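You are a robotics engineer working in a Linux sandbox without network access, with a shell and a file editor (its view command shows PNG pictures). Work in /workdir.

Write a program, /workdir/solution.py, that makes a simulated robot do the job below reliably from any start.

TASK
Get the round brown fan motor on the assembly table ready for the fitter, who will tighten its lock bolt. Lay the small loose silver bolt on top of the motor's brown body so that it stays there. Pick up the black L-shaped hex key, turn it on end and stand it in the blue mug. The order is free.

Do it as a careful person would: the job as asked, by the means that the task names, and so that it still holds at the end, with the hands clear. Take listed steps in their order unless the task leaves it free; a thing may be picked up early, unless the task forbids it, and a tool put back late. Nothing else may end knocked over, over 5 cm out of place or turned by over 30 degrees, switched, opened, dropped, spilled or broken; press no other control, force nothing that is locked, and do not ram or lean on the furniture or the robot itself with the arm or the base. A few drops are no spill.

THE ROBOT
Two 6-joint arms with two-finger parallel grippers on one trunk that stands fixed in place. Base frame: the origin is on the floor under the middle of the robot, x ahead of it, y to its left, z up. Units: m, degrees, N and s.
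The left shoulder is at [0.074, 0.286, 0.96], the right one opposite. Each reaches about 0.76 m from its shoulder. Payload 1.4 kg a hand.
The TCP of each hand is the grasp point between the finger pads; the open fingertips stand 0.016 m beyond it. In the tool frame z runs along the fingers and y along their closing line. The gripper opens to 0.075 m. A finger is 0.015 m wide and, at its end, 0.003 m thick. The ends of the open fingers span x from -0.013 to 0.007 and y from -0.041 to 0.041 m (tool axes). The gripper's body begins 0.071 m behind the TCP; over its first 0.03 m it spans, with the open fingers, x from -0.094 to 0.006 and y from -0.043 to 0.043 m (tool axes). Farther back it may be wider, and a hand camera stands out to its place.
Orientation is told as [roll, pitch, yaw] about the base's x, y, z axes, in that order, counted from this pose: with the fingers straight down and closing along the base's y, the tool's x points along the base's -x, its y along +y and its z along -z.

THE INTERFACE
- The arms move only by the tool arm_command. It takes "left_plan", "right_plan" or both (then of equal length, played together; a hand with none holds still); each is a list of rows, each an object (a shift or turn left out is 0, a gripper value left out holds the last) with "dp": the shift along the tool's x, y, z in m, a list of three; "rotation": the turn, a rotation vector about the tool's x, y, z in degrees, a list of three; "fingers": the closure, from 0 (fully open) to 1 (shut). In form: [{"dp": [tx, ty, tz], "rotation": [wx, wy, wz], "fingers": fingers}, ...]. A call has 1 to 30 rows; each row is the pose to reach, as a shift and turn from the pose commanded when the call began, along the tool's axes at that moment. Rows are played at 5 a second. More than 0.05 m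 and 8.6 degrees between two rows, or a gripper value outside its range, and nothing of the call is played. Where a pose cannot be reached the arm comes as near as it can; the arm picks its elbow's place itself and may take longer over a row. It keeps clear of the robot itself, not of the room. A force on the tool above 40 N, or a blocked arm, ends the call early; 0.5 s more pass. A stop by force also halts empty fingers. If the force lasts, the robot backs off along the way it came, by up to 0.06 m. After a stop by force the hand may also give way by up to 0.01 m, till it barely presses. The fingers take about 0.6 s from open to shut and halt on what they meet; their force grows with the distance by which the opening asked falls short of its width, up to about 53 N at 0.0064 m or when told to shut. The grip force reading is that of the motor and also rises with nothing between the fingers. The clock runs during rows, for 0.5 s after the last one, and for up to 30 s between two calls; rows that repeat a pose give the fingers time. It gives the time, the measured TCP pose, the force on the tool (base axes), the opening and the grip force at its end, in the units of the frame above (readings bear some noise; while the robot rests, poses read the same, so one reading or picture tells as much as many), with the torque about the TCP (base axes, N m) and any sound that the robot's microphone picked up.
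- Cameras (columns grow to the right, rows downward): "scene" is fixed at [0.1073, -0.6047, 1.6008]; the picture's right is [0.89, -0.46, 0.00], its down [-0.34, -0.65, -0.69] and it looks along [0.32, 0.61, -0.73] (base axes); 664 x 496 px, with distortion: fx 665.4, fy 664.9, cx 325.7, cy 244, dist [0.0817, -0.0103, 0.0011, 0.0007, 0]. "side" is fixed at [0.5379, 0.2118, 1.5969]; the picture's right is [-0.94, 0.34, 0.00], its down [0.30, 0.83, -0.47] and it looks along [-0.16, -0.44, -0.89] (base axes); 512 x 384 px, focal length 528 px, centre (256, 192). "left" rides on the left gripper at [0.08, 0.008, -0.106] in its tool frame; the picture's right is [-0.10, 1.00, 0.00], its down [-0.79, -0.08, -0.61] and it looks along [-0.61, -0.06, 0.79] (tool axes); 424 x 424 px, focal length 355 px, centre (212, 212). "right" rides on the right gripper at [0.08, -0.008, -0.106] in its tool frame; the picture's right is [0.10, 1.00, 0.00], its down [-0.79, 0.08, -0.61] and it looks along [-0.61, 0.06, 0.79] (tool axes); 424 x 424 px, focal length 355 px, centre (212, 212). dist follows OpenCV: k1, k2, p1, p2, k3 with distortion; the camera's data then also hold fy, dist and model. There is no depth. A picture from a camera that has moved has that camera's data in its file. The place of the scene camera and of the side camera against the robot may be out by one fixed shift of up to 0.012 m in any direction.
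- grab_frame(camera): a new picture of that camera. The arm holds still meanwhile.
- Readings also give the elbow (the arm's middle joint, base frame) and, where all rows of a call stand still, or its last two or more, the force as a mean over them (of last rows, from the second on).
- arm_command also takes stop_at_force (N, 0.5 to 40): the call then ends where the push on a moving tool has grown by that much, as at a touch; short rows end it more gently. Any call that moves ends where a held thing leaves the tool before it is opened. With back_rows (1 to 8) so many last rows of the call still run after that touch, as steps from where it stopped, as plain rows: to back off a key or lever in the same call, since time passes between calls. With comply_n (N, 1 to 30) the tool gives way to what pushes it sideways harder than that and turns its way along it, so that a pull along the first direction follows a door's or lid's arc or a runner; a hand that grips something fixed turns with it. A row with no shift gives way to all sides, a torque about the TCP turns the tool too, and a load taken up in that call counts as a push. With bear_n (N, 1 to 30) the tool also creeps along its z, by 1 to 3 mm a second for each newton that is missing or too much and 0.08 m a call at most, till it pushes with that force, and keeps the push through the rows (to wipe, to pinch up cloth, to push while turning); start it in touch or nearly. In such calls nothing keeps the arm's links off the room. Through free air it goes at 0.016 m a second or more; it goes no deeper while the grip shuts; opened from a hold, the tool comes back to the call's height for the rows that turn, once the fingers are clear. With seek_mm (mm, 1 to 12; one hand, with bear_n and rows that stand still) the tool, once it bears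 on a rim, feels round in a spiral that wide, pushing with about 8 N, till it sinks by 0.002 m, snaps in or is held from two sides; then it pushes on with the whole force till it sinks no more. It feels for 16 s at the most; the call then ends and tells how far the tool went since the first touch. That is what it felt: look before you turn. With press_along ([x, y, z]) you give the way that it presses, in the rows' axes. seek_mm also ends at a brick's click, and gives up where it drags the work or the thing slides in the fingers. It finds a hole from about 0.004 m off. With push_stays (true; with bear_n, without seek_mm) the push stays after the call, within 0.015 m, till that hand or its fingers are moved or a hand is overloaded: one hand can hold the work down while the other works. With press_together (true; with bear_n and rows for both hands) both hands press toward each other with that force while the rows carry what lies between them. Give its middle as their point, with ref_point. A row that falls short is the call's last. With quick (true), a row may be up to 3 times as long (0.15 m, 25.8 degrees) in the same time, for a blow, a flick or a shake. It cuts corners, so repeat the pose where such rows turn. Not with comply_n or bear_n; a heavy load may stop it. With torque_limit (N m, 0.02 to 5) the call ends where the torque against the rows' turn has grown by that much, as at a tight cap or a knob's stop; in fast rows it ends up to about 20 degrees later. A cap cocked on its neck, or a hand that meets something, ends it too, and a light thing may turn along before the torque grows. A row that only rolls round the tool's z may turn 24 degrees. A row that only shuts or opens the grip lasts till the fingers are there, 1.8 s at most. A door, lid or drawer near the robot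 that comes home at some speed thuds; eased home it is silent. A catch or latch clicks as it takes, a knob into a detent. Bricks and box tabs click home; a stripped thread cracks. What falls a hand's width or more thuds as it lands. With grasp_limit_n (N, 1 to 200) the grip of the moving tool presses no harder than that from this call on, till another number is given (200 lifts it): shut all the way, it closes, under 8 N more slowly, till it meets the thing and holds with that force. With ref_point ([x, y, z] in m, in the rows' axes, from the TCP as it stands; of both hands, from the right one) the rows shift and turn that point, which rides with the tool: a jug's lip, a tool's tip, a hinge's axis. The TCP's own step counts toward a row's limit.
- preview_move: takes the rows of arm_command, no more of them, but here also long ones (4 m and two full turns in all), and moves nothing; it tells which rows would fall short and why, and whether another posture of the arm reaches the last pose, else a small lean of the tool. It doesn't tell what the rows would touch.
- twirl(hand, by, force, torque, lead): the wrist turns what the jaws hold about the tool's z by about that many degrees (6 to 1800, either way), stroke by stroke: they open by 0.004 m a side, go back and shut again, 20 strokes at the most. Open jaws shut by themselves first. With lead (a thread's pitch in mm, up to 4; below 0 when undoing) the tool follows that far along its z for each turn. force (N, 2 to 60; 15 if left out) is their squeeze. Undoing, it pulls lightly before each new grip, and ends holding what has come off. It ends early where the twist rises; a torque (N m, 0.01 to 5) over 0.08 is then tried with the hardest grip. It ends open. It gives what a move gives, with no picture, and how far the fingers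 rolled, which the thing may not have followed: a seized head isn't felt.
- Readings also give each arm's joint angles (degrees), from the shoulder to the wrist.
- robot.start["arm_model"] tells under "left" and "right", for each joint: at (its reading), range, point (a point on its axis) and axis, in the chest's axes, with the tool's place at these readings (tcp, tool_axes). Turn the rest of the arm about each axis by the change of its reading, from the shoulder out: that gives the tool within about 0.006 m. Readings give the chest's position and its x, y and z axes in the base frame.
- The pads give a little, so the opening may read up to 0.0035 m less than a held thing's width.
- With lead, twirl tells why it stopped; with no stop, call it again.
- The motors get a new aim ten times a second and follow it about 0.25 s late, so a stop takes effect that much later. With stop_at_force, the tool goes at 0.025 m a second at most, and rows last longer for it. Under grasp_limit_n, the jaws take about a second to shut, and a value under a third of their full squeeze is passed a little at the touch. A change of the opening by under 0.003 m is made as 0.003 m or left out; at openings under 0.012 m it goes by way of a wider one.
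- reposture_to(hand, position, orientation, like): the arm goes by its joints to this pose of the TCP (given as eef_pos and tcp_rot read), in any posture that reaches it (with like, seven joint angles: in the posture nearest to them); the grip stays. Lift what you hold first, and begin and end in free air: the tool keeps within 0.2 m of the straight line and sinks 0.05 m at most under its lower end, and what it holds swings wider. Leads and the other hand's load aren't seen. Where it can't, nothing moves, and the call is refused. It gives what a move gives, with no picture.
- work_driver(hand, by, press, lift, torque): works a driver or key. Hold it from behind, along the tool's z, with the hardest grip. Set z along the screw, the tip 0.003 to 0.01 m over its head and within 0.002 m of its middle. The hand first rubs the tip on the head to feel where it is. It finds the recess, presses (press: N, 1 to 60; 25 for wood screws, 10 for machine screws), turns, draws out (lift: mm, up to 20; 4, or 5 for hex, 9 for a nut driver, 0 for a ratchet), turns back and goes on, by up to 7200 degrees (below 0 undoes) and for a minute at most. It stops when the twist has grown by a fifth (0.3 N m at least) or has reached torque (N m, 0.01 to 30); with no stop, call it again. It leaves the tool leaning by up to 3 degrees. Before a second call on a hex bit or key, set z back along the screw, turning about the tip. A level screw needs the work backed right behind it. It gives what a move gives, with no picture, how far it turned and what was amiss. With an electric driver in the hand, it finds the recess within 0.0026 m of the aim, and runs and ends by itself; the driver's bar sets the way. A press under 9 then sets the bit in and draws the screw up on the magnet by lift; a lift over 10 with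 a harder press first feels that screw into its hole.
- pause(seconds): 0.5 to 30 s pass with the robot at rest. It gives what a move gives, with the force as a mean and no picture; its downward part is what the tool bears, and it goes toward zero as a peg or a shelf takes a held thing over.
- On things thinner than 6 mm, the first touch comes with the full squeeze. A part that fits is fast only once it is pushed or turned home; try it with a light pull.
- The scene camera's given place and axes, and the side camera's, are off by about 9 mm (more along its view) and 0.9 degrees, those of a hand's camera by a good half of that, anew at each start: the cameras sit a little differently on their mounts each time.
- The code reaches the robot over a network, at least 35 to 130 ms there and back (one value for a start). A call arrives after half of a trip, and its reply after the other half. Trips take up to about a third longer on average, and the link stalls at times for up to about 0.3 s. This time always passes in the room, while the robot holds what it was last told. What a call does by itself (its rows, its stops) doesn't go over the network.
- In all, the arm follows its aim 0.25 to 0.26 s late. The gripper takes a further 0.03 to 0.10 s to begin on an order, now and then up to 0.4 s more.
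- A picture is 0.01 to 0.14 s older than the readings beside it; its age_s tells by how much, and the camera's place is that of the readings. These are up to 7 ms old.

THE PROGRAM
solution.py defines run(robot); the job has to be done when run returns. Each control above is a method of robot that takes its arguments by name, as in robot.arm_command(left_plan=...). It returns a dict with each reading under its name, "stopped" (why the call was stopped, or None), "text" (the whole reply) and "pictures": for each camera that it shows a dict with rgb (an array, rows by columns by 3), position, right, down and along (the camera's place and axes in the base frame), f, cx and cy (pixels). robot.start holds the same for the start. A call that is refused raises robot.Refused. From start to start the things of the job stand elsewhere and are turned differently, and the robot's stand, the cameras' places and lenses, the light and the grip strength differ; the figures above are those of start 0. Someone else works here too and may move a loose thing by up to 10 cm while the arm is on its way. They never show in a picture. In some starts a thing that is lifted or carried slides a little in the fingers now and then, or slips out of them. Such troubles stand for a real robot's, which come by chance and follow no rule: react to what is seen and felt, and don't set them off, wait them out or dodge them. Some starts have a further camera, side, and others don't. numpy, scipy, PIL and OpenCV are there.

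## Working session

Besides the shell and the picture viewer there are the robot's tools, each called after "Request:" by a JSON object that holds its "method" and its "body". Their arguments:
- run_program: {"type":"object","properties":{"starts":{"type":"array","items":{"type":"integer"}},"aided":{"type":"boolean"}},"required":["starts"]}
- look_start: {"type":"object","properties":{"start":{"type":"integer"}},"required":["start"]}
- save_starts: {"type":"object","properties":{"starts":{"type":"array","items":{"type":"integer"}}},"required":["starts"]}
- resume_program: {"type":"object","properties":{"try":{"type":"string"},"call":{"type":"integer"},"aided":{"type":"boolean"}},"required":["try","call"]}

Start 0 reads:
time: 0.0
left_eef_pos: [0.2712, 0.036, 1.0128]
left_tcp_rot: [-0.1, -0.4, -0.2]
left_force: [0.2, 0.3, -0.8]
left_wrist_torque: [0.0, 0.01, -0.02]
left_gripper_width: 0.075
left_finger_force: 0.0
left_joint angles: [46.1, 21.9, 0.0, 70.9, 86.9, 90.3, 45.9]
left_elbow: [0.142, 0.2151, 1.2049]
right_eef_pos: [0.2121, -0.5133, 1.0104]
right_tcp_rot: [-0.7, 0.3, -0.4]
right_force: [-0.7, -0.3, -0.5]
right_wrist_torque: [0.0, 0.01, 0.01]
right_gripper_width: 0.075
right_finger_force: 0.0
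right_joint angles: [-47.0, 3.9, 0.0, 93.7, 82.1, 90.7, -46.6]
right_elbow: [0.0861, -0.328, 1.2231]
chest position: [-0.0001, -0.0, 0.96]
chest axes: [[1.0, -0.0002, 0.0], [0.0002, 1.0, 0.0], [0.0, 0.0, 1.0]]
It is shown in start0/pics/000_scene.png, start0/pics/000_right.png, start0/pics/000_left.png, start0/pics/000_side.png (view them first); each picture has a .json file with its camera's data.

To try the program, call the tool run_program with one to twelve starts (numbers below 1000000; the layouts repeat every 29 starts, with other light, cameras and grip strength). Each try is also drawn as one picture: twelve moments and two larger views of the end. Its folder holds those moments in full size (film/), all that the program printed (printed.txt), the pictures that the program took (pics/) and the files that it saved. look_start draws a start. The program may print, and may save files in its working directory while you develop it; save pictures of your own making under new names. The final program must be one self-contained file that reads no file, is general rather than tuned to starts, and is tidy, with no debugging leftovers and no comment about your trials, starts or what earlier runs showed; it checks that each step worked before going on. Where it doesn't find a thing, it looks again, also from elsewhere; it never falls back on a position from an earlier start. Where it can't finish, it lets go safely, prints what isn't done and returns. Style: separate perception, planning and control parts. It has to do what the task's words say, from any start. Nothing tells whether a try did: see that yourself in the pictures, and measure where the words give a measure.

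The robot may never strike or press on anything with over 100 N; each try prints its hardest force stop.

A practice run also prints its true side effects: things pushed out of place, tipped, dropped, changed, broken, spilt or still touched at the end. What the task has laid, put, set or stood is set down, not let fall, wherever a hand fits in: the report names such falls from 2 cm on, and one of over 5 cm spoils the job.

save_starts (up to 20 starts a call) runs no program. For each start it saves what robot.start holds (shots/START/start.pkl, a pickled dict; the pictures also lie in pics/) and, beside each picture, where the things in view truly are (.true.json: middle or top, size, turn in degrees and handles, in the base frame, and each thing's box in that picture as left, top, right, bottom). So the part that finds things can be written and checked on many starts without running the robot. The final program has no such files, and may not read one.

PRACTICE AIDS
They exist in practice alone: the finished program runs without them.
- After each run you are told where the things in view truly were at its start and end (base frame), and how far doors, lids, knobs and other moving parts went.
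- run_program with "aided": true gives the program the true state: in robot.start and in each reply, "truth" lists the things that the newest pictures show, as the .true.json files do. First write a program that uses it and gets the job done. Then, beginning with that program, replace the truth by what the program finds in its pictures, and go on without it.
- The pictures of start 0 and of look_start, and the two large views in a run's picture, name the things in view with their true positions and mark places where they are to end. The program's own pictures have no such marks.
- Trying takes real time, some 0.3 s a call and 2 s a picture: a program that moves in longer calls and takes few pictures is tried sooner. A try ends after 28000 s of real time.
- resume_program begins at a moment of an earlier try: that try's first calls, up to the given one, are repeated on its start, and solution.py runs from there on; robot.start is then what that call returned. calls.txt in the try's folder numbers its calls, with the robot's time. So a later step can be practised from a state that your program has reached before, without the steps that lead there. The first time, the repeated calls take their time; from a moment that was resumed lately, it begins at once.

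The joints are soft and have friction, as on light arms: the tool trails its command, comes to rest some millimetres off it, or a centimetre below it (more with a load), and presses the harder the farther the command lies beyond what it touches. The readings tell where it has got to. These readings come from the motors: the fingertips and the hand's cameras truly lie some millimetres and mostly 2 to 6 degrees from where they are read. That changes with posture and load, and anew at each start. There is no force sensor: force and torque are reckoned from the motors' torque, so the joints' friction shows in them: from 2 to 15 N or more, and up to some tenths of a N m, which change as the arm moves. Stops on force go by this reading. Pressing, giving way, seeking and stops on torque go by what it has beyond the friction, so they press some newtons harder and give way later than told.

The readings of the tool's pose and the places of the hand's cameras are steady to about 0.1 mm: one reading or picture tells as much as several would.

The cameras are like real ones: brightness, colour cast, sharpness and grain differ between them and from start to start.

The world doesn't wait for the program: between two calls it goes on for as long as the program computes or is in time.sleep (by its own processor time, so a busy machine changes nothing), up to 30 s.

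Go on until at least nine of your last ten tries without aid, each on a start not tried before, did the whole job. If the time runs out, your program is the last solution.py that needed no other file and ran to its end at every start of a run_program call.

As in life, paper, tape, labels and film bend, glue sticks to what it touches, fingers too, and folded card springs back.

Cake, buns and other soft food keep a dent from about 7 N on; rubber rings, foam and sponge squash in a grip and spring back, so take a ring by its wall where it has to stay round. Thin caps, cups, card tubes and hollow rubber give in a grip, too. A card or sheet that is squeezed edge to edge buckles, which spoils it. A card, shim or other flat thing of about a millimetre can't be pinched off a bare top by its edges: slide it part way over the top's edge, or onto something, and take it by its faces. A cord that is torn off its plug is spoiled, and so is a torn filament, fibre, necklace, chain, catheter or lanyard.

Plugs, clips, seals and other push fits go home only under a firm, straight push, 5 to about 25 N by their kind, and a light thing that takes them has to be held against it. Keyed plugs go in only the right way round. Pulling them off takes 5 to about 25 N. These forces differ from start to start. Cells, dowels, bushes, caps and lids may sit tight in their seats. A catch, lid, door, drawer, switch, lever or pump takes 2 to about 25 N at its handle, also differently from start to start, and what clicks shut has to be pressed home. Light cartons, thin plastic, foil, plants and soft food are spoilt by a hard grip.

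```bash
cd /workdir; ls -laR . | head -50; cat start0/pics/*.json; nproc; python3 -c "import cv2, scipy, numpy; print(cv2.__version__, scipy.__version__, numpy.__version__)"; pip list 2>/dev/null
```

```text
.:
total 16
drwxr-xr-x  4 agent agent 4096 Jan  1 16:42 .
drwxr-xr-x 22 root  root  4096 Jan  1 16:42 ..
drwxr-xr-x  2 agent agent 4096 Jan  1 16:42 pics
drwxr-xr-x  3 agent agent 4096 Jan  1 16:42 start0

./pics:
total 8
drwxr-xr-x 2 agent agent 4096 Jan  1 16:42 .
drwxr-xr-x 4 agent agent 4096 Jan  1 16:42 ..

./start0:
total 12
drwxr-xr-x 3 agent agent 4096 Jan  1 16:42 .
drwxr-xr-x 4 agent agent 4096 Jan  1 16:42 ..
drwxr-xr-x 2 agent agent 4096 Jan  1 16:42 pics

./start0/pics:
total 1084
drwxr-xr-x 2 agent agent   4096 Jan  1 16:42 .
drwxr-xr-x 3 agent agent   4096 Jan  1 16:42 ..
-rw-r--r-- 1 agent agent    200 Jan  1  1970 000_left.json
-rw-r--r-- 1 agent agent 229236 Jan  1  1970 000_left.png
-rw-r--r-- 1 agent agent    196 Jan  1  1970 000_right.json
-rw-r--r-- 1 agent agent 213401 Jan  1  1970 000_right.png
-rw-r--r-- 1 agent agent    276 Jan  1  1970 000_scene.json
-rw-r--r-- 1 agent agent 371802 Jan  1  1970 000_scene.png
-rw-r--r-- 1 agent agent    197 Jan  1  1970 000_side.json
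-rw-r--r-- 1 agent agent 265549 Jan  1  1970 000_side.png
{"position": [0.1902, 0.0444, 1.1187], "right": [0.1008, 0.9949, -0.0007], "down": [0.7818, -0.0787, 0.6186], "along": [0.6153, -0.0629, -0.7857], "f": 354.6, "cx": 212.0, "cy": 212.0, "age_s": 0.027}{"position": [0.1333, -0.5189, 1.1173], "right": [-0.0907, 0.9958, -0.013], "down": [0.7898, 0.08, 0.608], "along": [0.6065, 0.0449, -0.7938], "f": 354.6, "cx": 212.0, "cy": 212.0, "age_s": 0.025}{"position": [0.1073, -0.6047, 1.6008], "right": [0.8865, -0.4627, 0.0], "down": [-0.3368, -0.6454, -0.6855], "along": [0.3172, 0.6077, -0.728], "f": 665.4, "cx": 325.7, "cy": 244.0, "fy": 664.9, "dist": [0.0817, -0.0103, 0.0011, 0.0007, 0], "model": "radial", "age_s": 0.055}{"position": [0.5379, 0.2118, 1.5969], "right": [-0.941, 0.3385, 0.0], "down": [0.2996, 0.8329, -0.4653], "along": [-0.1575, -0.4379, -0.8851], "f": 527.5, "cx": 256.0, "cy": 192.0, "age_s": 0.052}2
4.12.0 1.16.1 2.3.5
```

View /workdir/start0/pics/000_scene.png

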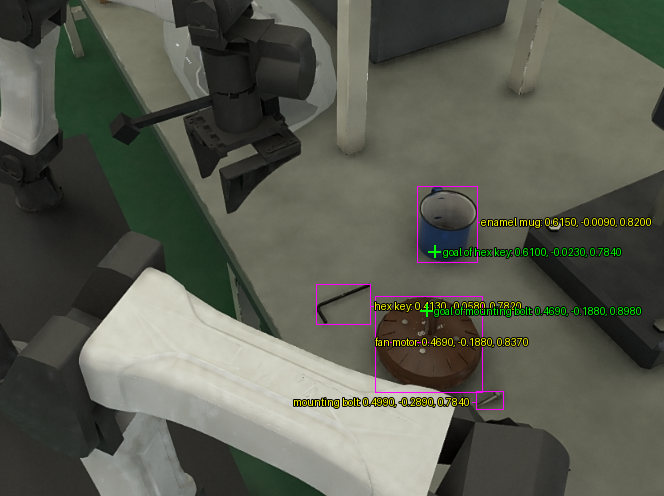

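View /workdir/start0/pics/000_right.png

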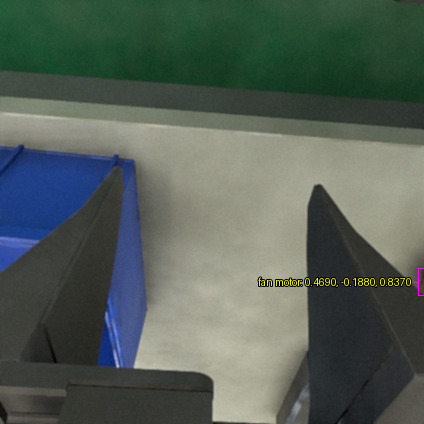

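View /workdir/start0/pics/000_left.png

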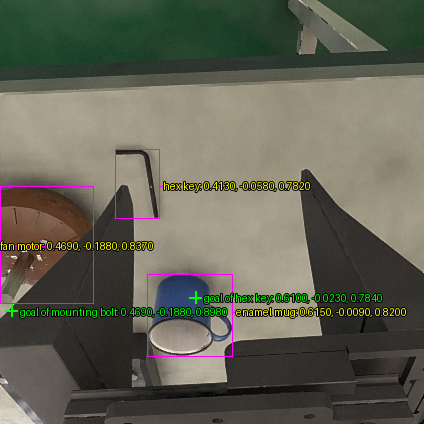

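View /workdir/start0/pics/000_side.png

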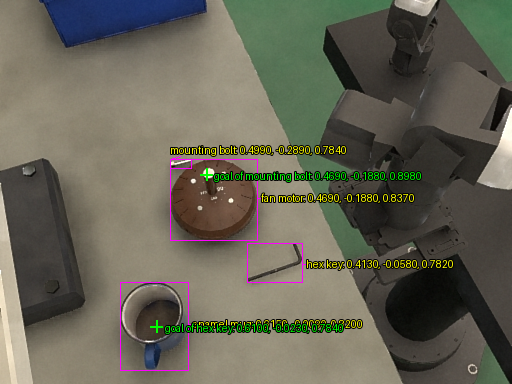

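Request:
{"method": "save_starts", "body": {"starts": [0,1,2,3,4,5,6,7,8,9,10,11,12,13,14,15,16,17,18,19]}}

```text
shots/0: start.pkl, pics/000_scene.true.json, pics/000_right.true.json, pics/000_left.true.json, pics/000_side.true.json
shots/1: start.pkl, pics/000_scene.true.json, pics/000_right.true.json, pics/000_left.true.json, pics/000_side.true.json
shots/2: start.pkl, pics/000_scene.true.json, pics/000_right.true.json, pics/000_left.true.json, pics/000_side.true.json
shots/3: start.pkl, pics/000_scene.true.json, pics/000_right.true.json, pics/000_left.true.json, pics/000_side.true.json
shots/4: start.pkl, pics/000_scene.true.json, pics/000_right.true.json, pics/000_left.true.json, pics/000_side.true.json
shots/5: start.pkl, pics/000_scene.true.json, pics/000_right.true.json, pics/000_left.true.json, pics/000_side.true.json
shots/6: start.pkl, pics/000_scene.true.json, pics/000_right.true.json, pics/000_left.true.json, pics/000_side.true.json
shots/7: start.pkl, pics/000_scene.true.json, pics/000_right.true.json, pics/000_left.true.json, pics/000_side.true.json
shots/8: start.pkl, pics/000_scene.true.json, pics/000_right.true.json, pics/000_left.true.json, pics/000_side.true.json
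shots/9: start.pkl, pics/000_scene.true.json, pics/000_right.true.json, pics/000_left.true.json, pics/000_side.true.json
shots/10: start.pkl, pics/000_scene.true.json, pics/000_right.true.json, pics/000_left.true.json, pics/000_side.true.json
shots/11: start.pkl, pics/000_scene.true.json, pics/000_right.true.json, pics/000_left.true.json, pics/000_side.true.json
shots/12: start.pkl, pics/000_scene.true.json, pics/000_right.true.json, pics/000_left.true.json, pics/000_side.true.json
shots/13: start.pkl, pics/000_scene.true.json, pics/000_right.true.json, pics/000_left.true.json, pics/000_side.true.json
shots/14: start.pkl, pics/000_scene.true.json, pics/000_right.true.json, pics/000_left.true.json, pics/000_side.true.json
shots/15: start.pkl, pics/000_scene.true.json, pics/000_right.true.json, pics/000_left.true.json, pics/000_side.true.json
shots/16: start.pkl, pics/000_scene.true.json, pics/000_right.true.json, pics/000_left.true.json, pics/000_side.true.json
shots/17: start.pkl, pics/000_scene.true.json, pics/000_right.true.json, pics/000_left.true.json, pics/000_side.true.json
shots/18: start.pkl, pics/000_scene.true.json, pics/000_right.true.json, pics/000_left.true.json, pics/000_side.true.json
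shots/19: start.pkl, pics/000_scene.true.json, pics/000_right.true.json, pics/000_left.true.json, pics/000_side.true.json
```

```bash
cd /workdir; ls -R shots/0 shots/1; cat shots/0/pics/000_scene.true.json; echo; python3 -c "
import pickle
d=pickle.load(open('shots/0/start.pkl','rb'))
for k,v in d.items():
    if k=='pictures':
        for c,p in v.items(): print(c,{a:(b if a!='rgb' else b.shape) for a,b in p.items()})
    else: print(k,':',v)
"
```

```text
shots/0:
pics
start.pkl

shots/0/pics:
000_left.json
000_left.png
000_left.true.json
000_right.json
000_right.png
000_right.true.json
000_scene.json
000_scene.png
000_scene.true.json
000_side.json
000_side.png
000_side.true.json

shots/1:
pics
start.pkl

shots/1/pics:
000_left.json
000_left.png
000_left.true.json
000_right.json
000_right.png
000_right.true.json
000_scene.json
000_scene.png
000_scene.true.json
000_side.json
000_side.png
000_side.true.json
{"time_s": 0.0, "things": [{"name": "mounting bolt", "centre": [0.499, -0.289, 0.784], "size": [0.036, 0.012, 0.011], "yaw": 179.0, "tilt": 5, "foot_top_z": [0.777, 0.791], "box": [476, 391, 503, 409]}, {"name": "fan motor", "centre": [0.469, -0.188, 0.837], "size": [0.146, 0.142, 0.115], "yaw": 175.0, "tilt": 0, "foot_top_z": [0.78, 0.895], "box": [375, 296, 482, 392]}, {"name": "hex key", "centre": [0.413, -0.058, 0.782], "size": [0.095, 0.036, 0.005], "yaw": 179.0, "tilt": 0, "foot_top_z": [0.78, 0.785], "handles": [[0.423, -0.043, 0.782]], "box": [316, 284, 370, 324]}, {"name": "mug", "top": [0.61, -0.023, 0.784], "size": [0.057, 0.057], "yaw": 70.0}, {"name": "enamel mug", "centre": [0.615, -0.009, 0.82], "size": [0.118, 0.086, 0.08], "yaw": 70.0, "tilt": 0, "foot_top_z": [0.78, 0.86], "handles": [[0.635, 0.044, 0.831]], "box": [417, 186, 477, 262]}]}
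stopped : None
text : time: 0.0
left_eef_pos: [0.2712, 0.036, 1.0128]
left_tcp_rot: [-0.1, -0.4, -0.2]
left_force: [0.2, 0.3, -0.8]
left_wrist_torque: [0.0, 0.01, -0.02]
left_gripper_width: 0.075
left_finger_force: 0.0
left_joint angles: [46.1, 21.9, 0.0, 70.9, 86.9, 90.3, 45.9]
left_elbow: [0.142, 0.2151, 1.2049]
right_eef_pos: [0.2121, -0.5133, 1.0104]
right_tcp_rot: [-0.7, 0.3, -0.4]
right_force: [-0.7, -0.3, -0.5]
right_wrist_torque: [0.0, 0.01, 0.01]
right_gripper_width: 0.075
right_finger_force: 0.0
right_joint angles: [-47.0, 3.9, 0.0, 93.7, 82.1, 90.7, -46.6]
right_elbow: [0.0861, -0.328, 1.2231]
chest position: [-0.0001, -0.0, 0.96]
chest axes: [[1.0, -0.0002, 0.0], [0.0002, 1.0, 0.0], [0.0, 0.0, 1.0]]
time : 0.0
left_eef_pos : [0.2712, 0.036, 1.0128]
left_tcp_rot : [-0.1, -0.4, -0.2]
left_force : [0.2, 0.3, -0.8]
left_wrist_torque : [0.0, 0.01, -0.02]
left_gripper_width : 0.075
left_finger_force : 0.0
left_joint angles : [46.1, 21.9, 0.0, 70.9, 86.9, 90.3, 45.9]
left_elbow : [0.142, 0.2151, 1.2049]
right_eef_pos : [0.2121, -0.5133, 1.0104]
right_tcp_rot : [-0.7, 0.3, -0.4]
right_force : [-0.7, -0.3, -0.5]
right_wrist_torque : [0.0, 0.01, 0.01]
right_gripper_width : 0.075
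right_finger_force : 0.0
right_joint angles : [-47.0, 3.9, 0.0, 93.7, 82.1, 90.7, -46.6]
right_elbow : [0.0861, -0.328, 1.2231]
chest position : [-0.0001, -0.0, 0.96]
chest axes : [[1.0, -0.0002, 0.0], [0.0002, 1.0, 0.0], [0.0, 0.0, 1.0]]
scene {'position': array([ 0.1073, -0.6047,  1.6008]), 'right': array([ 0.8865, -0.4627,  0.    ]), 'down': array([-0.3368, -0.6454, -0.6855]), 'along': array([ 0.3172,  0.6077, -0.728 ]), 'f': 665.4, 'cx': 325.7, 'cy': 244.0, 'fy': 664.9, 'dist': array([ 0.0817, -0.0103,  0.0011,  0.0007,  0.    ]), 'model': 'radial', 'age_s': 0.055, 'rgb': (496, 664, 3)}
right {'position': array([ 0.1333, -0.5189,  1.1173]), 'right': array([-0.0907,  0.9958, -0.013 ]), 'down': array([0.7898, 0.08  , 0.608 ]), 'along': array([ 0.6065,  0.0449, -0.7938]), 'f': 354.6, 'cx': 212.0, 'cy': 212.0, 'age_s': 0.025, 'rgb': (424, 424, 3)}
left {'position': array([0.1902, 0.0444, 1.1187]), 'right': array([ 1.008e-01,  9.949e-01, -7.000e-04]), 'down': array([ 0.7818, -0.0787,  0.6186]), 'along': array([ 0.6153, -0.0629, -0.7857]), 'f': 354.6, 'cx': 212.0, 'cy': 212.0, 'age_s': 0.027, 'rgb': (424, 424, 3)}
side {'position': array([0.5379, 0.2118, 1.5969]), 'right': array([-0.941 ,  0.3385,  0.    ]), 'down': array([ 0.2996,  0.8329, -0.4653]), 'along': array([-0.1575, -0.4379, -0.8851]), 'f': 527.5, 'cx': 256.0, 'cy': 192.0, 'age_s': 0.052, 'rgb': (384, 512, 3)}
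arm_model : {'left': {'at': [46.13, 21.87, 0.0, 70.88, 86.91, 90.28, 45.92], 'range': [[-148.0, 173.0], [-88.0, 118.0], [0.0, 0.0], [2.0, 175.0], [-88.0, 88.0], [2.0, 178.0], [-118.0, 118.0]], 'point': [[0.06, 0.3, -0.0409], [0.0738, 0.2856, 0.0], [0.0738, 0.2856, 0.0], [0.142, 0.2147, 0.245], [0.3136, 0.0362, 0.2932], [0.3413, 0.0074, 0.2194], [0.3142, 0.0358, 0.1839]], 'axis': [[0.0, 0.0, -1.0], [0.7209, 0.693, 0.0], [0.0, 0.0, 0.0], [0.7209, 0.693, 0.0], [0.7209, 0.693, 0.0], [0.693, -0.7209, 0.006], [-0.0077, 0.001, 1.0]], 'slides': [False, False, False, False, False, False, False], 'tcp': [0.2712, 0.0359, 0.0526], 'tool_axes': [[-1.0, 0.0037, -0.0077], [0.0037, 1.0, -0.0009], [0.0077, -0.001, -1.0]]}, 'right': {'at': [-47.03, 3.86, 0.0, 93.7, 82.09, 90.71, -46.63], 'range': [[-148.0, 173.0], [-88.0, 118.0], [0.0, 0.0], [2.0, 175.0], [-88.0, 88.0], [2.0, 178.0], [-118.0, 118.0]], 'point': [[0.06, -0.3, -0.0409], [0.0737, -0.3146, 0.0], [0.0737, -0.3146, 0.0], [0.0858, -0.3276, 0.2634], [0.2567, -0.5111, 0.2906], [0.2839, -0.5404, 0.2169], [0.2568, -0.5119, 0.1814]], 'axis': [[0.0, 0.0, 1.0], [0.7317, 0.6817, 0.0], [0.0, 0.0, 0.0], [0.7317, 0.6817, 0.0], [0.7317, 0.6817, 0.0], [-0.6817, 0.7316, -0.0062], [-0.0049, -0.013, -0.9999]], 'slides': [False, False, False, False, False, False, False], 'tcp': [0.2122, -0.5133, 0.0506], 'tool_axes': [[-1.0, 0.0069, 0.0048], [0.0069, 0.9999, -0.0131], [-0.0049, -0.013, -0.9999]]}}
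```

```bash
cd /workdir; cat > show_truth.py <<'E'
import pickle,json,glob,os,sys
import numpy as np
for s in sorted(int(x) for x in os.listdir('shots')):
    d=pickle.load(open(f'shots/{s}/start.pkl','rb'))
    th={}
    vis={}
    for c in d['pictures']:
        f=f'shots/{s}/pics/000_{c}.true.json'
        if os.path.exists(f):
            for t in json.load(open(f))['things']:
                th[t['name']]=t; vis.setdefault(t['name'],[]).append(c)
    print(s,list(d['pictures']),'chest',d['chest position'],d['chest axes'][0],'L',d['left_eef_pos'],'R',d['right_eef_pos'], 'scene',d['pictures']['scene']['position'],d['pictures']['scene']['along'])
    for n,t in th.items():
        print('    ',n,t.get('centre',t.get('top')),t['size'],t['yaw'],t.get('tilt'),t.get('foot_top_z'),t.get('handles'),vis[n])
E
python3 show_truth.py
```

```text
0 ['scene', 'right', 'left', 'side'] chest [-0.0001, -0.0, 0.96] [1.0, -0.0002, 0.0] L [0.2712, 0.036, 1.0128] R [0.2121, -0.5133, 1.0104] scene [ 0.1073 -0.6047  1.6008] [ 0.3172  0.6077 -0.728 ]
     mounting bolt [0.499, -0.289, 0.784] [0.036, 0.012, 0.011] 179.0 5 [0.777, 0.791] None ['scene', 'right', 'left', 'side']
     fan motor [0.469, -0.188, 0.837] [0.146, 0.142, 0.115] 175.0 0 [0.78, 0.895] None ['scene', 'right', 'left', 'side']
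     hex key [0.413, -0.058, 0.782] [0.095, 0.036, 0.005] 179.0 0 [0.78, 0.785] [[0.423, -0.043, 0.782]] ['scene', 'right', 'left', 'side']
     mug [0.61, -0.023, 0.784] [0.057, 0.057] 70.0 None None None ['scene', 'right', 'left', 'side']
     enamel mug [0.615, -0.009, 0.82] [0.118, 0.086, 0.08] 70.0 0 [0.78, 0.86] [[0.635, 0.044, 0.831]] ['scene', 'right', 'left', 'side']
1 ['scene', 'right', 'left', 'side'] chest [0.0003, -0.0001, 0.9599] [1.0, -0.0002, 0.0] L [0.2709, 0.0501, 1.0126] R [0.2366, -0.1346, 1.0343] scene [ 0.5499 -0.6516  1.4559] [-0.242   0.6771 -0.6949]
     mounting bolt [0.343, -0.21, 0.784] [0.036, 0.012, 0.011] -118.0 5 [0.777, 0.791] None ['scene', 'right', 'left', 'side']
     fan motor [0.515, -0.2, 0.837] [0.146, 0.142, 0.115] 46.0 0 [0.78, 0.895] None ['scene', 'right', 'left', 'side']
     hex key [0.379, 0.044, 0.782] [0.095, 0.036, 0.005] -85.0 0 [0.78, 0.785] [[0.363, 0.052, 0.782]] ['scene', 'right', 'left', 'side']
     mug [0.568, -0.011, 0.784] [0.057, 0.057] 159.0 None None None ['scene', 'right', 'left', 'side']
     enamel mug [0.554, -0.006, 0.82] [0.118, 0.086, 0.08] 159.0 0 [0.78, 0.86] [[0.501, 0.015, 0.831]] ['scene', 'right', 'left', 'side']
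2 ['scene', 'right', 'left', 'side'] chest [-0.0, -0.0, 0.9601] [1.0, -0.0002, 0.0] L [0.2887, 0.1691, 1.0109] R [0.2569, -0.0938, 1.0115] scene [ 0.561  -0.9748  1.5471] [-0.2189  0.8053 -0.551 ]
     mounting bolt [0.385, -0.265, 0.784] [0.036, 0.012, 0.011] 4.0 5 [0.777, 0.791] None ['scene', 'right', 'left', 'side']
     fan motor [0.39, 0.019, 0.837] [0.146, 0.142, 0.115] -13.0 0 [0.78, 0.895] None ['scene', 'right', 'left', 'side']
     hex key [0.377, 0.283, 0.782] [0.095, 0.036, 0.005] -22.0 0 [0.78, 0.785] [[0.363, 0.273, 0.782]] ['scene', 'right', 'left', 'side']
     mug [0.555, 0.151, 0.784] [0.057, 0.057] 75.0 None None None ['scene', 'right', 'left', 'side']
     enamel mug [0.559, 0.165, 0.82] [0.118, 0.086, 0.08] 75.0 0 [0.78, 0.86] [[0.574, 0.22, 0.831]] ['scene', 'right', 'left', 'side']
3 ['scene', 'right', 'left', 'side'] chest [0.0, 0.0001, 0.9598] [1.0, -0.0002, 0.0] L [0.2565, 0.0992, 1.0103] R [0.3162, -0.2343, 1.0117] scene [0.5503 0.4991 1.4398] [-0.3369 -0.6491 -0.6821]
     mounting bolt [0.415, -0.302, 0.784] [0.036, 0.012, 0.011] 48.0 5 [0.777, 0.791] None ['scene', 'right', 'left', 'side']
     fan motor [0.431, -0.167, 0.837] [0.146, 0.142, 0.115] -170.0 0 [0.78, 0.895] None ['scene', 'right', 'left', 'side']
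     hex key [0.391, 0.188, 0.782] [0.095, 0.036, 0.005] 8.0 0 [0.78, 0.785] [[0.384, 0.172, 0.782]] ['scene', 'right', 'left', 'side']
     enamel mug [0.486, 0.055, 0.82] [0.118, 0.086, 0.08] -25.0 0 [0.78, 0.86] [[0.537, 0.031, 0.831]] ['scene', 'right', 'left', 'side']
4 ['scene', 'right', 'left', 'side'] chest [0.0, -0.0001, 0.9599] [1.0, -0.0002, 0.0] L [0.2681, 0.0539, 1.0126] R [0.2891, -0.2675, 1.0115] scene [0.4274 0.5794 1.3514] [-0.0553 -0.8297 -0.5555]
     mounting bolt [0.421, -0.377, 0.784] [0.036, 0.012, 0.011] 117.0 5 [0.777, 0.791] None ['scene', 'right', 'left', 'side']
     fan motor [0.617, -0.257, 0.837] [0.146, 0.142, 0.115] 173.0 0 [0.78, 0.895] None ['scene', 'right', 'left', 'side']
     hex key [0.407, -0.04, 0.782] [0.095, 0.036, 0.005] -38.0 0 [0.78, 0.785] [[0.39, -0.046, 0.782]] ['scene', 'right', 'left', 'side']
     mug [0.565, 0.12, 0.784] [0.057, 0.057] 144.0 None None None ['scene', 'right', 'left', 'side']
     enamel mug [0.553, 0.129, 0.82] [0.118, 0.086, 0.08] 144.0 0 [0.78, 0.86] [[0.507, 0.162, 0.831]] ['scene', 'right', 'left', 'side']
5 ['scene', 'right', 'left', 'side'] chest [-0.0001, 0.0001, 0.9602] [1.0, -0.0002, 0.0] L [0.2602, 0.0859, 1.0119] R [0.2317, -0.4916, 1.0117] scene [0.4991 0.3629 1.6246] [-0.0497 -0.5321 -0.8452]
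     mounting bolt [0.423, -0.317, 0.784] [0.036, 0.012, 0.011] 128.0 5 [0.777, 0.791] None ['scene', 'right', 'left', 'side']
     fan motor [0.571, -0.126, 0.837] [0.146, 0.142, 0.115] -74.0 0 [0.78, 0.895] None ['scene', 'right', 'left', 'side']
     hex key [0.421, -0.016, 0.782] [0.095, 0.036, 0.005] -90.0 0 [0.78, 0.785] [[0.406, -0.007, 0.782]] ['scene', 'right', 'left', 'side']
     mug [0.645, 0.13, 0.784] [0.057, 0.057] -95.0 None None None ['scene', 'right', 'left', 'side']
     parts tote [0.537, -0.731, 0.85] [0.472, 0.312, 0.14] -91.0 0 [0.78, 0.92] None ['scene', 'right', 'left', 'side']
     enamel mug [0.644, 0.115, 0.82] [0.118, 0.086, 0.08] -95.0 0 [0.78, 0.86] [[0.638, 0.058, 0.831]] ['scene', 'right', 'left', 'side']
6 ['scene', 'right', 'left', 'side'] chest [-0.0, 0.0002, 0.96] [1.0, -0.0002, 0.0] L [0.3178, 0.2321, 1.0117] R [0.2825, -0.4338, 1.0098] scene [0.4291 0.4706 1.6058] [-0.1082 -0.5048 -0.8564]
     mounting bolt [0.562, -0.161, 0.784] [0.036, 0.012, 0.011] -14.0 5 [0.777, 0.791] None ['scene', 'right', 'left', 'side']
     fan motor [0.517, -0.022, 0.837] [0.146, 0.142, 0.115] 37.0 0 [0.78, 0.895] None ['scene', 'right', 'left', 'side']
     hex key [0.375, 0.218, 0.782] [0.095, 0.036, 0.005] 114.0 0 [0.78, 0.785] [[0.393, 0.215, 0.782]] ['scene', 'right', 'left', 'side']
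     mug [0.563, 0.23, 0.784] [0.057, 0.057] -160.0 None None None ['scene', 'right', 'left', 'side']
     enamel mug [0.549, 0.225, 0.82] [0.118, 0.086, 0.08] -160.0 0 [0.78, 0.86] [[0.496, 0.205, 0.831]] ['scene', 'right', 'left', 'side']
     parts tote [0.537, -0.611, 0.85] [0.472, 0.312, 0.14] -91.0 0 [0.78, 0.92] None ['scene', 'right', 'left', 'side']
7 ['scene', 'right', 'left', 'side'] chest [0.0, -0.0, 0.9599] [1.0, -0.0002, 0.0] L [0.3006, 0.1426, 1.0121] R [0.2558, -0.4726, 1.0103] scene [ 0.3345 -0.6441  1.6096] [ 0.0951  0.6516 -0.7526]
     mounting bolt [0.394, -0.294, 0.784] [0.036, 0.012, 0.011] 140.0 5 [0.777, 0.791] None ['scene', 'right', 'left', 'side']
     fan motor [0.577, -0.017, 0.837] [0.146, 0.142, 0.115] -135.0 0 [0.78, 0.895] None ['scene', 'right', 'left', 'side']
     hex key [0.44, 0.052, 0.782] [0.095, 0.036, 0.005] -92.0 0 [0.78, 0.785] [[0.425, 0.062, 0.782]] ['scene', 'right', 'left', 'side']
     mug [0.545, 0.18, 0.784] [0.057, 0.057] 9.0 None None None ['scene', 'right', 'left', 'side']
     enamel mug [0.56, 0.182, 0.82] [0.118, 0.086, 0.08] 9.0 0 [0.78, 0.86] [[0.616, 0.191, 0.831]] ['scene', 'right', 'left', 'side']
     parts tote [0.537, -0.713, 0.85] [0.472, 0.312, 0.14] -91.0 0 [0.78, 0.92] None ['scene', 'right', 'left', 'side']
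8 ['scene', 'right', 'left', 'side'] chest [-0.0, 0.0001, 0.9601] [1.0, -0.0002, 0.0] L [0.3034, 0.2999, 1.0117] R [0.3194, -0.358, 1.0116] scene [0.387  0.435  1.6427] [-0.0193 -0.6068 -0.7946]
     mounting bolt [0.34, -0.495, 0.784] [0.036, 0.012, 0.011] 28.0 5 [0.777, 0.791] None ['scene', 'right', 'left', 'side']
     fan motor [0.475, -0.34, 0.837] [0.146, 0.142, 0.115] -17.0 0 [0.78, 0.895] None ['scene', 'right', 'left', 'side']
     hex key [0.384, -0.006, 0.782] [0.095, 0.036, 0.005] 175.0 0 [0.78, 0.785] [[0.395, 0.008, 0.782]] ['scene', 'right', 'left', 'side']
     mug [0.581, 0.124, 0.784] [0.057, 0.057] -146.0 None None None ['scene', 'right', 'left', 'side']
     bale of parts [0.516, 0.567, 0.871] [0.46, 0.3, 0.183] -93.0 0 [0.78, 0.963] None ['scene', 'right', 'left', 'side']
     enamel mug [0.569, 0.115, 0.82] [0.118, 0.086, 0.08] -146.0 0 [0.78, 0.86] [[0.522, 0.083, 0.831]] ['scene', 'right', 'left', 'side']
9 ['scene', 'right', 'left', 'side'] chest [-0.0001, 0.0001, 0.9601] [1.0, -0.0002, 0.0] L [0.2693, 0.0498, 1.0122] R [0.3172, -0.233, 1.012] scene [0.4654 0.5191 1.3883] [-0.1434 -0.7762 -0.6139]
     mounting bolt [0.374, -0.397, 0.784] [0.036, 0.012, 0.011] 90.0 5 [0.777, 0.791] None ['scene', 'right', 'left', 'side']
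     fan motor [0.572, -0.231, 0.837] [0.146, 0.142, 0.115] 29.0 0 [0.78, 0.895] None ['scene', 'right', 'left', 'side']
     hex key [0.35, -0.032, 0.782] [0.095, 0.036, 0.005] 13.0 0 [0.78, 0.785] [[0.344, -0.049, 0.782]] ['scene', 'right', 'left', 'side']
     mug [0.557, 0.089, 0.784] [0.057, 0.057] 11.0 None None None ['scene', 'right', 'left', 'side']
     enamel mug [0.572, 0.092, 0.82] [0.118, 0.086, 0.08] 11.0 0 [0.78, 0.86] [[0.628, 0.102, 0.831]] ['scene', 'right', 'left', 'side']
10 ['scene', 'right', 'left', 'side'] chest [0.0001, 0.0, 0.9601] [1.0, -0.0002, 0.0] L [0.3068, 0.2978, 1.0121] R [0.3027, -0.2531, 1.0118] scene [ 0.3403 -0.7803  1.3756] [ 0.1402  0.7908 -0.5958]
     mounting bolt [0.419, -0.394, 0.784] [0.036, 0.012, 0.011] 80.0 5 [0.777, 0.791] None ['scene', 'right', 'left', 'side']
     fan motor [0.624, -0.244, 0.837] [0.146, 0.142, 0.115] 41.0 0 [0.78, 0.895] None ['scene', 'right', 'left', 'side']
     hex key [0.39, -0.003, 0.782] [0.095, 0.036, 0.005] -6.0 0 [0.78, 0.785] [[0.379, -0.017, 0.782]] ['scene', 'right', 'left', 'side']
     mug [0.644, 0.082, 0.784] [0.057, 0.057] 1.0 None None None ['scene', 'right', 'left', 'side']
     bale of parts [0.566, 0.567, 0.871] [0.46, 0.3, 0.183] -93.0 0 [0.78, 0.963] None ['scene', 'right', 'left', 'side']
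11 ['scene', 'right', 'left', 'side'] chest [-0.0001, -0.0, 0.9601] [1.0, -0.0002, 0.0] L [0.2689, 0.053, 1.0121] R [0.3244, -0.2242, 1.012] scene [0.2859 0.592  1.3399] [ 0.0566 -0.8273 -0.5589]
     mounting bolt [0.464, -0.374, 0.784] [0.036, 0.012, 0.011] -107.0 5 [0.777, 0.791] None ['scene', 'right', 'left', 'side']
     fan motor [0.573, -0.084, 0.837] [0.146, 0.142, 0.115] -177.0 0 [0.78, 0.895] None ['scene', 'right', 'left', 'side']
     hex key [0.338, -0.067, 0.782] [0.095, 0.036, 0.005] 128.0 0 [0.78, 0.785] [[0.356, -0.065, 0.782]] ['scene', 'right', 'left', 'side']
     mug [0.487, 0.156, 0.784] [0.057, 0.057] 110.0 None None None ['scene', 'right', 'left', 'side']
     enamel mug [0.482, 0.17, 0.82] [0.118, 0.086, 0.08] 110.0 0 [0.78, 0.86] [[0.462, 0.223, 0.831]] ['scene', 'right', 'left', 'side']
12 ['scene', 'right', 'left', 'side'] chest [-0.0001, 0.0001, 0.96] [1.0, 0.0, 0.0] L [0.2698, 0.0313, 1.0139] R [0.2587, -0.297, 1.0111] scene [ 0.4418 -0.8149  1.3747] [-0.2041  0.7649 -0.611 ]
     mounting bolt [0.296, -0.43, 0.784] [0.036, 0.012, 0.011] -58.0 5 [0.777, 0.791] None ['scene', 'right', 'left', 'side']
     fan motor [0.459, -0.197, 0.837] [0.146, 0.142, 0.115] 35.0 0 [0.78, 0.895] None ['scene', 'right', 'left', 'side']
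     hex key [0.349, -0.002, 0.782] [0.095, 0.036, 0.005] -69.0 0 [0.78, 0.785] [[0.331, 0.001, 0.782]] ['scene', 'right', 'left', 'side']
     mug [0.514, -0.014, 0.784] [0.057, 0.057] 84.0 None None None ['scene', 'right', 'left', 'side']
     enamel mug [0.516, 0.001, 0.82] [0.118, 0.086, 0.08] 84.0 0 [0.78, 0.86] [[0.522, 0.057, 0.831]] ['scene', 'right', 'left', 'side']
13 ['scene', 'right', 'left', 'side'] chest [0.0001, 0.0001, 0.9599] [1.0, -0.0002, 0.0] L [0.2932, 0.1585, 1.0117] R [0.283, -0.4338, 1.0079] scene [ 0.5234 -0.6177  1.5901] [-0.1266  0.6925 -0.7103]
     mounting bolt [0.517, -0.125, 0.784] [0.036, 0.012, 0.011] -50.0 5 [0.777, 0.791] None ['scene', 'right', 'left', 'side']
     fan motor [0.56, 0.02, 0.837] [0.146, 0.142, 0.115] -85.0 0 [0.78, 0.895] None ['scene', 'right', 'left', 'side']
     hex key [0.403, 0.174, 0.782] [0.095, 0.036, 0.005] -154.0 0 [0.78, 0.785] [[0.405, 0.192, 0.782]] ['scene', 'right', 'left', 'side']
     enamel mug [0.558, 0.2, 0.82] [0.118, 0.086, 0.08] 6.0 0 [0.78, 0.86] [[0.615, 0.206, 0.831]] ['scene', 'right', 'left', 'side']
     parts tote [0.554, -0.7, 0.85] [0.472, 0.312, 0.14] -91.0 0 [0.78, 0.92] None ['scene', 'right', 'left', 'side']
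14 ['scene', 'right', 'left', 'side'] chest [-0.0, -0.0, 0.9599] [1.0, -0.0002, 0.0] L [0.3028, 0.1423, 1.0118] R [0.2621, -0.4652, 1.0091] scene [-0.0893  0.4978  1.8567] [ 0.3944 -0.4764 -0.7858]
     mounting bolt [0.387, -0.233, 0.784] [0.036, 0.012, 0.011] 165.0 5 [0.777, 0.791] None ['scene', 'right', 'left', 'side']
     fan motor [0.531, -0.127, 0.837] [0.146, 0.142, 0.115] 32.0 0 [0.78, 0.895] None ['scene', 'right', 'left', 'side']
     hex key [0.416, 0.196, 0.782] [0.095, 0.036, 0.005] -175.0 0 [0.78, 0.785] [[0.424, 0.212, 0.782]] ['scene', 'right', 'left', 'side']
     enamel mug [0.551, 0.156, 0.82] [0.118, 0.086, 0.08] 146.0 0 [0.78, 0.86] [[0.503, 0.188, 0.831]] ['scene', 'right', 'left', 'side']
     parts tote [0.547, -0.7, 0.85] [0.472, 0.312, 0.14] -91.0 0 [0.78, 0.92] None ['scene', 'right', 'left', 'side']
15 ['scene', 'right', 'left', 'side'] chest [0.0, 0.0, 0.9599] [1.0, -0.0002, 0.0] L [0.2695, 0.0498, 1.0126] R [0.2861, -0.2704, 1.0115] scene [0.4381 0.5716 1.3778] [-0.1575 -0.8036 -0.574 ]
     mounting bolt [0.444, -0.321, 0.784] [0.036, 0.012, 0.011] 74.0 5 [0.777, 0.791] None ['scene', 'right', 'left', 'side']
     fan motor [0.522, -0.183, 0.837] [0.146, 0.142, 0.115] 117.0 0 [0.78, 0.895] None ['scene', 'right', 'left', 'side']
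     hex key [0.368, -0.088, 0.782] [0.095, 0.036, 0.005] 88.0 0 [0.78, 0.785] [[0.383, -0.098, 0.782]] ['scene', 'right', 'left', 'side']
     enamel mug [0.404, 0.091, 0.82] [0.118, 0.086, 0.08] -11.0 0 [0.78, 0.86] [[0.459, 0.08, 0.831]] ['scene', 'right', 'left', 'side']
16 ['scene', 'right', 'left', 'side'] chest [0.0001, 0.0, 0.9599] [1.0, -0.0002, 0.0] L [0.2516, 0.1038, 1.0116] R [0.2617, -0.4608, 1.0091] scene [0.1085 0.8146 1.5834] [ 0.3719 -0.7282 -0.5757]
     mounting bolt [0.585, -0.236, 0.784] [0.036, 0.012, 0.011] 97.0 5 [0.777, 0.791] None ['scene', 'right', 'left', 'side']
     fan motor [0.667, -0.037, 0.837] [0.146, 0.142, 0.115] -94.0 0 [0.78, 0.895] None ['scene', 'right', 'left', 'side']
     hex key [0.488, 0.117, 0.782] [0.095, 0.036, 0.005] 23.0 0 [0.78, 0.785] [[0.485, 0.099, 0.782]] ['scene', 'right', 'left', 'side']
     mug [0.667, 0.176, 0.784] [0.057, 0.057] -54.0 None None None ['scene', 'right', 'left', 'side']
17 ['scene', 'right', 'left', 'side'] chest [-0.0, 0.0001, 0.9599] [1.0, 0.0, 0.0] L [0.2963, 0.1508, 1.0124] R [0.2753, -0.4462, 1.01] scene [ 0.4278 -0.9522  1.7775] [ 0.0106  0.7636 -0.6456]
     mounting bolt [0.463, -0.109, 0.784] [0.036, 0.012, 0.011] -125.0 5 [0.777, 0.791] None ['scene', 'right', 'left', 'side']
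     fan motor [0.599, 0.009, 0.837] [0.146, 0.142, 0.115] 160.0 0 [0.78, 0.895] None ['scene', 'right', 'left', 'side']
     hex key [0.437, 0.073, 0.782] [0.095, 0.036, 0.005] 145.0 0 [0.78, 0.785] [[0.453, 0.08, 0.782]] ['scene', 'right', 'left', 'side']
     mug [0.594, 0.177, 0.784] [0.057, 0.057] 43.0 None None None ['scene', 'right', 'left', 'side']
     enamel mug [0.605, 0.187, 0.82] [0.118, 0.086, 0.08] 43.0 0 [0.78, 0.86] [[0.646, 0.226, 0.831]] ['scene', 'right', 'left', 'side']
18 ['scene', 'right', 'left', 'side'] chest [0.0, -0.0001, 0.96] [1.0, -0.0002, 0.0] L [0.2791, 0.1798, 1.0111] R [0.2858, -0.4259, 1.0087] scene [ 0.2322 -0.5553  1.6341] [ 0.144   0.6565 -0.7405]
     mounting bolt [0.358, -0.098, 0.784] [0.036, 0.012, 0.011] -64.0 5 [0.777, 0.791] None ['scene', 'right', 'left', 'side']
     fan motor [0.542, -0.034, 0.837] [0.146, 0.142, 0.115] -146.0 0 [0.78, 0.895] None ['scene', 'right', 'left', 'side']
     hex key [0.319, 0.248, 0.782] [0.095, 0.036, 0.005] -61.0 0 [0.78, 0.785] [[0.301, 0.249, 0.782]] ['scene', 'right', 'left', 'side']
     mug [0.468, 0.179, 0.784] [0.057, 0.057] -82.0 None None None ['scene', 'right', 'left', 'side']
     enamel mug [0.47, 0.164, 0.82] [0.118, 0.086, 0.08] -82.0 0 [0.78, 0.86] [[0.478, 0.108, 0.831]] ['scene', 'right', 'left', 'side']
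     parts tote [0.469, -0.7, 0.85] [0.472, 0.312, 0.14] -91.0 0 [0.78, 0.92] None ['scene', 'right', 'left', 'side']
19 ['scene', 'right', 'left', 'side'] chest [0.0001, -0.0001, 0.9599] [1.0, -0.0002, 0.0] L [0.3009, 0.1424, 1.0122] R [0.2628, -0.0734, 1.0112] scene [0.1941 0.5577 1.5271] [ 0.239  -0.6655 -0.7071]
     mounting bolt [0.377, -0.246, 0.784] [0.036, 0.012, 0.011] 18.0 5 [0.777, 0.791] None ['scene', 'right', 'left', 'side']
     fan motor [0.641, -0.006, 0.837] [0.146, 0.142, 0.115] -109.0 0 [0.78, 0.895] None ['scene', 'right', 'left', 'side']
     hex key [0.457, 0.15, 0.782] [0.095, 0.036, 0.005] 91.0 0 [0.78, 0.785] [[0.472, 0.141, 0.782]] ['scene', 'right', 'left', 'side']
     enamel mug [0.573, 0.2, 0.82] [0.118, 0.086, 0.08] -102.0 0 [0.78, 0.86] [[0.561, 0.145, 0.831]] ['scene', 'right', 'left', 'side']
```

```bash
cd /workdir; mkdir -p view; cat > mont.py <<'E'
import pickle,sys,numpy as np,cv2
cam=sys.argv[1]; ss=[int(x) for x in sys.argv[3:]]
ims=[]
for s in ss:
    d=pickle.load(open(f'shots/{s}/start.pkl','rb'))
    if cam in d['pictures']:
        im=d['pictures'][cam]['rgb'][:,:,::-1].copy()
        cv2.putText(im,str(s),(5,25),0,0.9,(0,255,255),2)
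        ims.append(im)
h=max(i.shape[0] for i in ims);w=max(i.shape[1] for i in ims)
n=3 if cam=='scene' else 4
rows=(len(ims)+n-1)//n
M=np.zeros((rows*h,n*w,3),np.uint8)
for k,i in enumerate(ims): M[k//n*h:k//n*h+i.shape[0],k%n*w:k%n*w+i.shape[1]]=i
cv2.imwrite(sys.argv[2],M)
E
python3 mont.py scene view/a.png 0 1 2 3 4 5 6 7 8; python3 mont.py scene view/b.png 9 10 11 12 13 14 15 16 17
```

```text
(no output)
```

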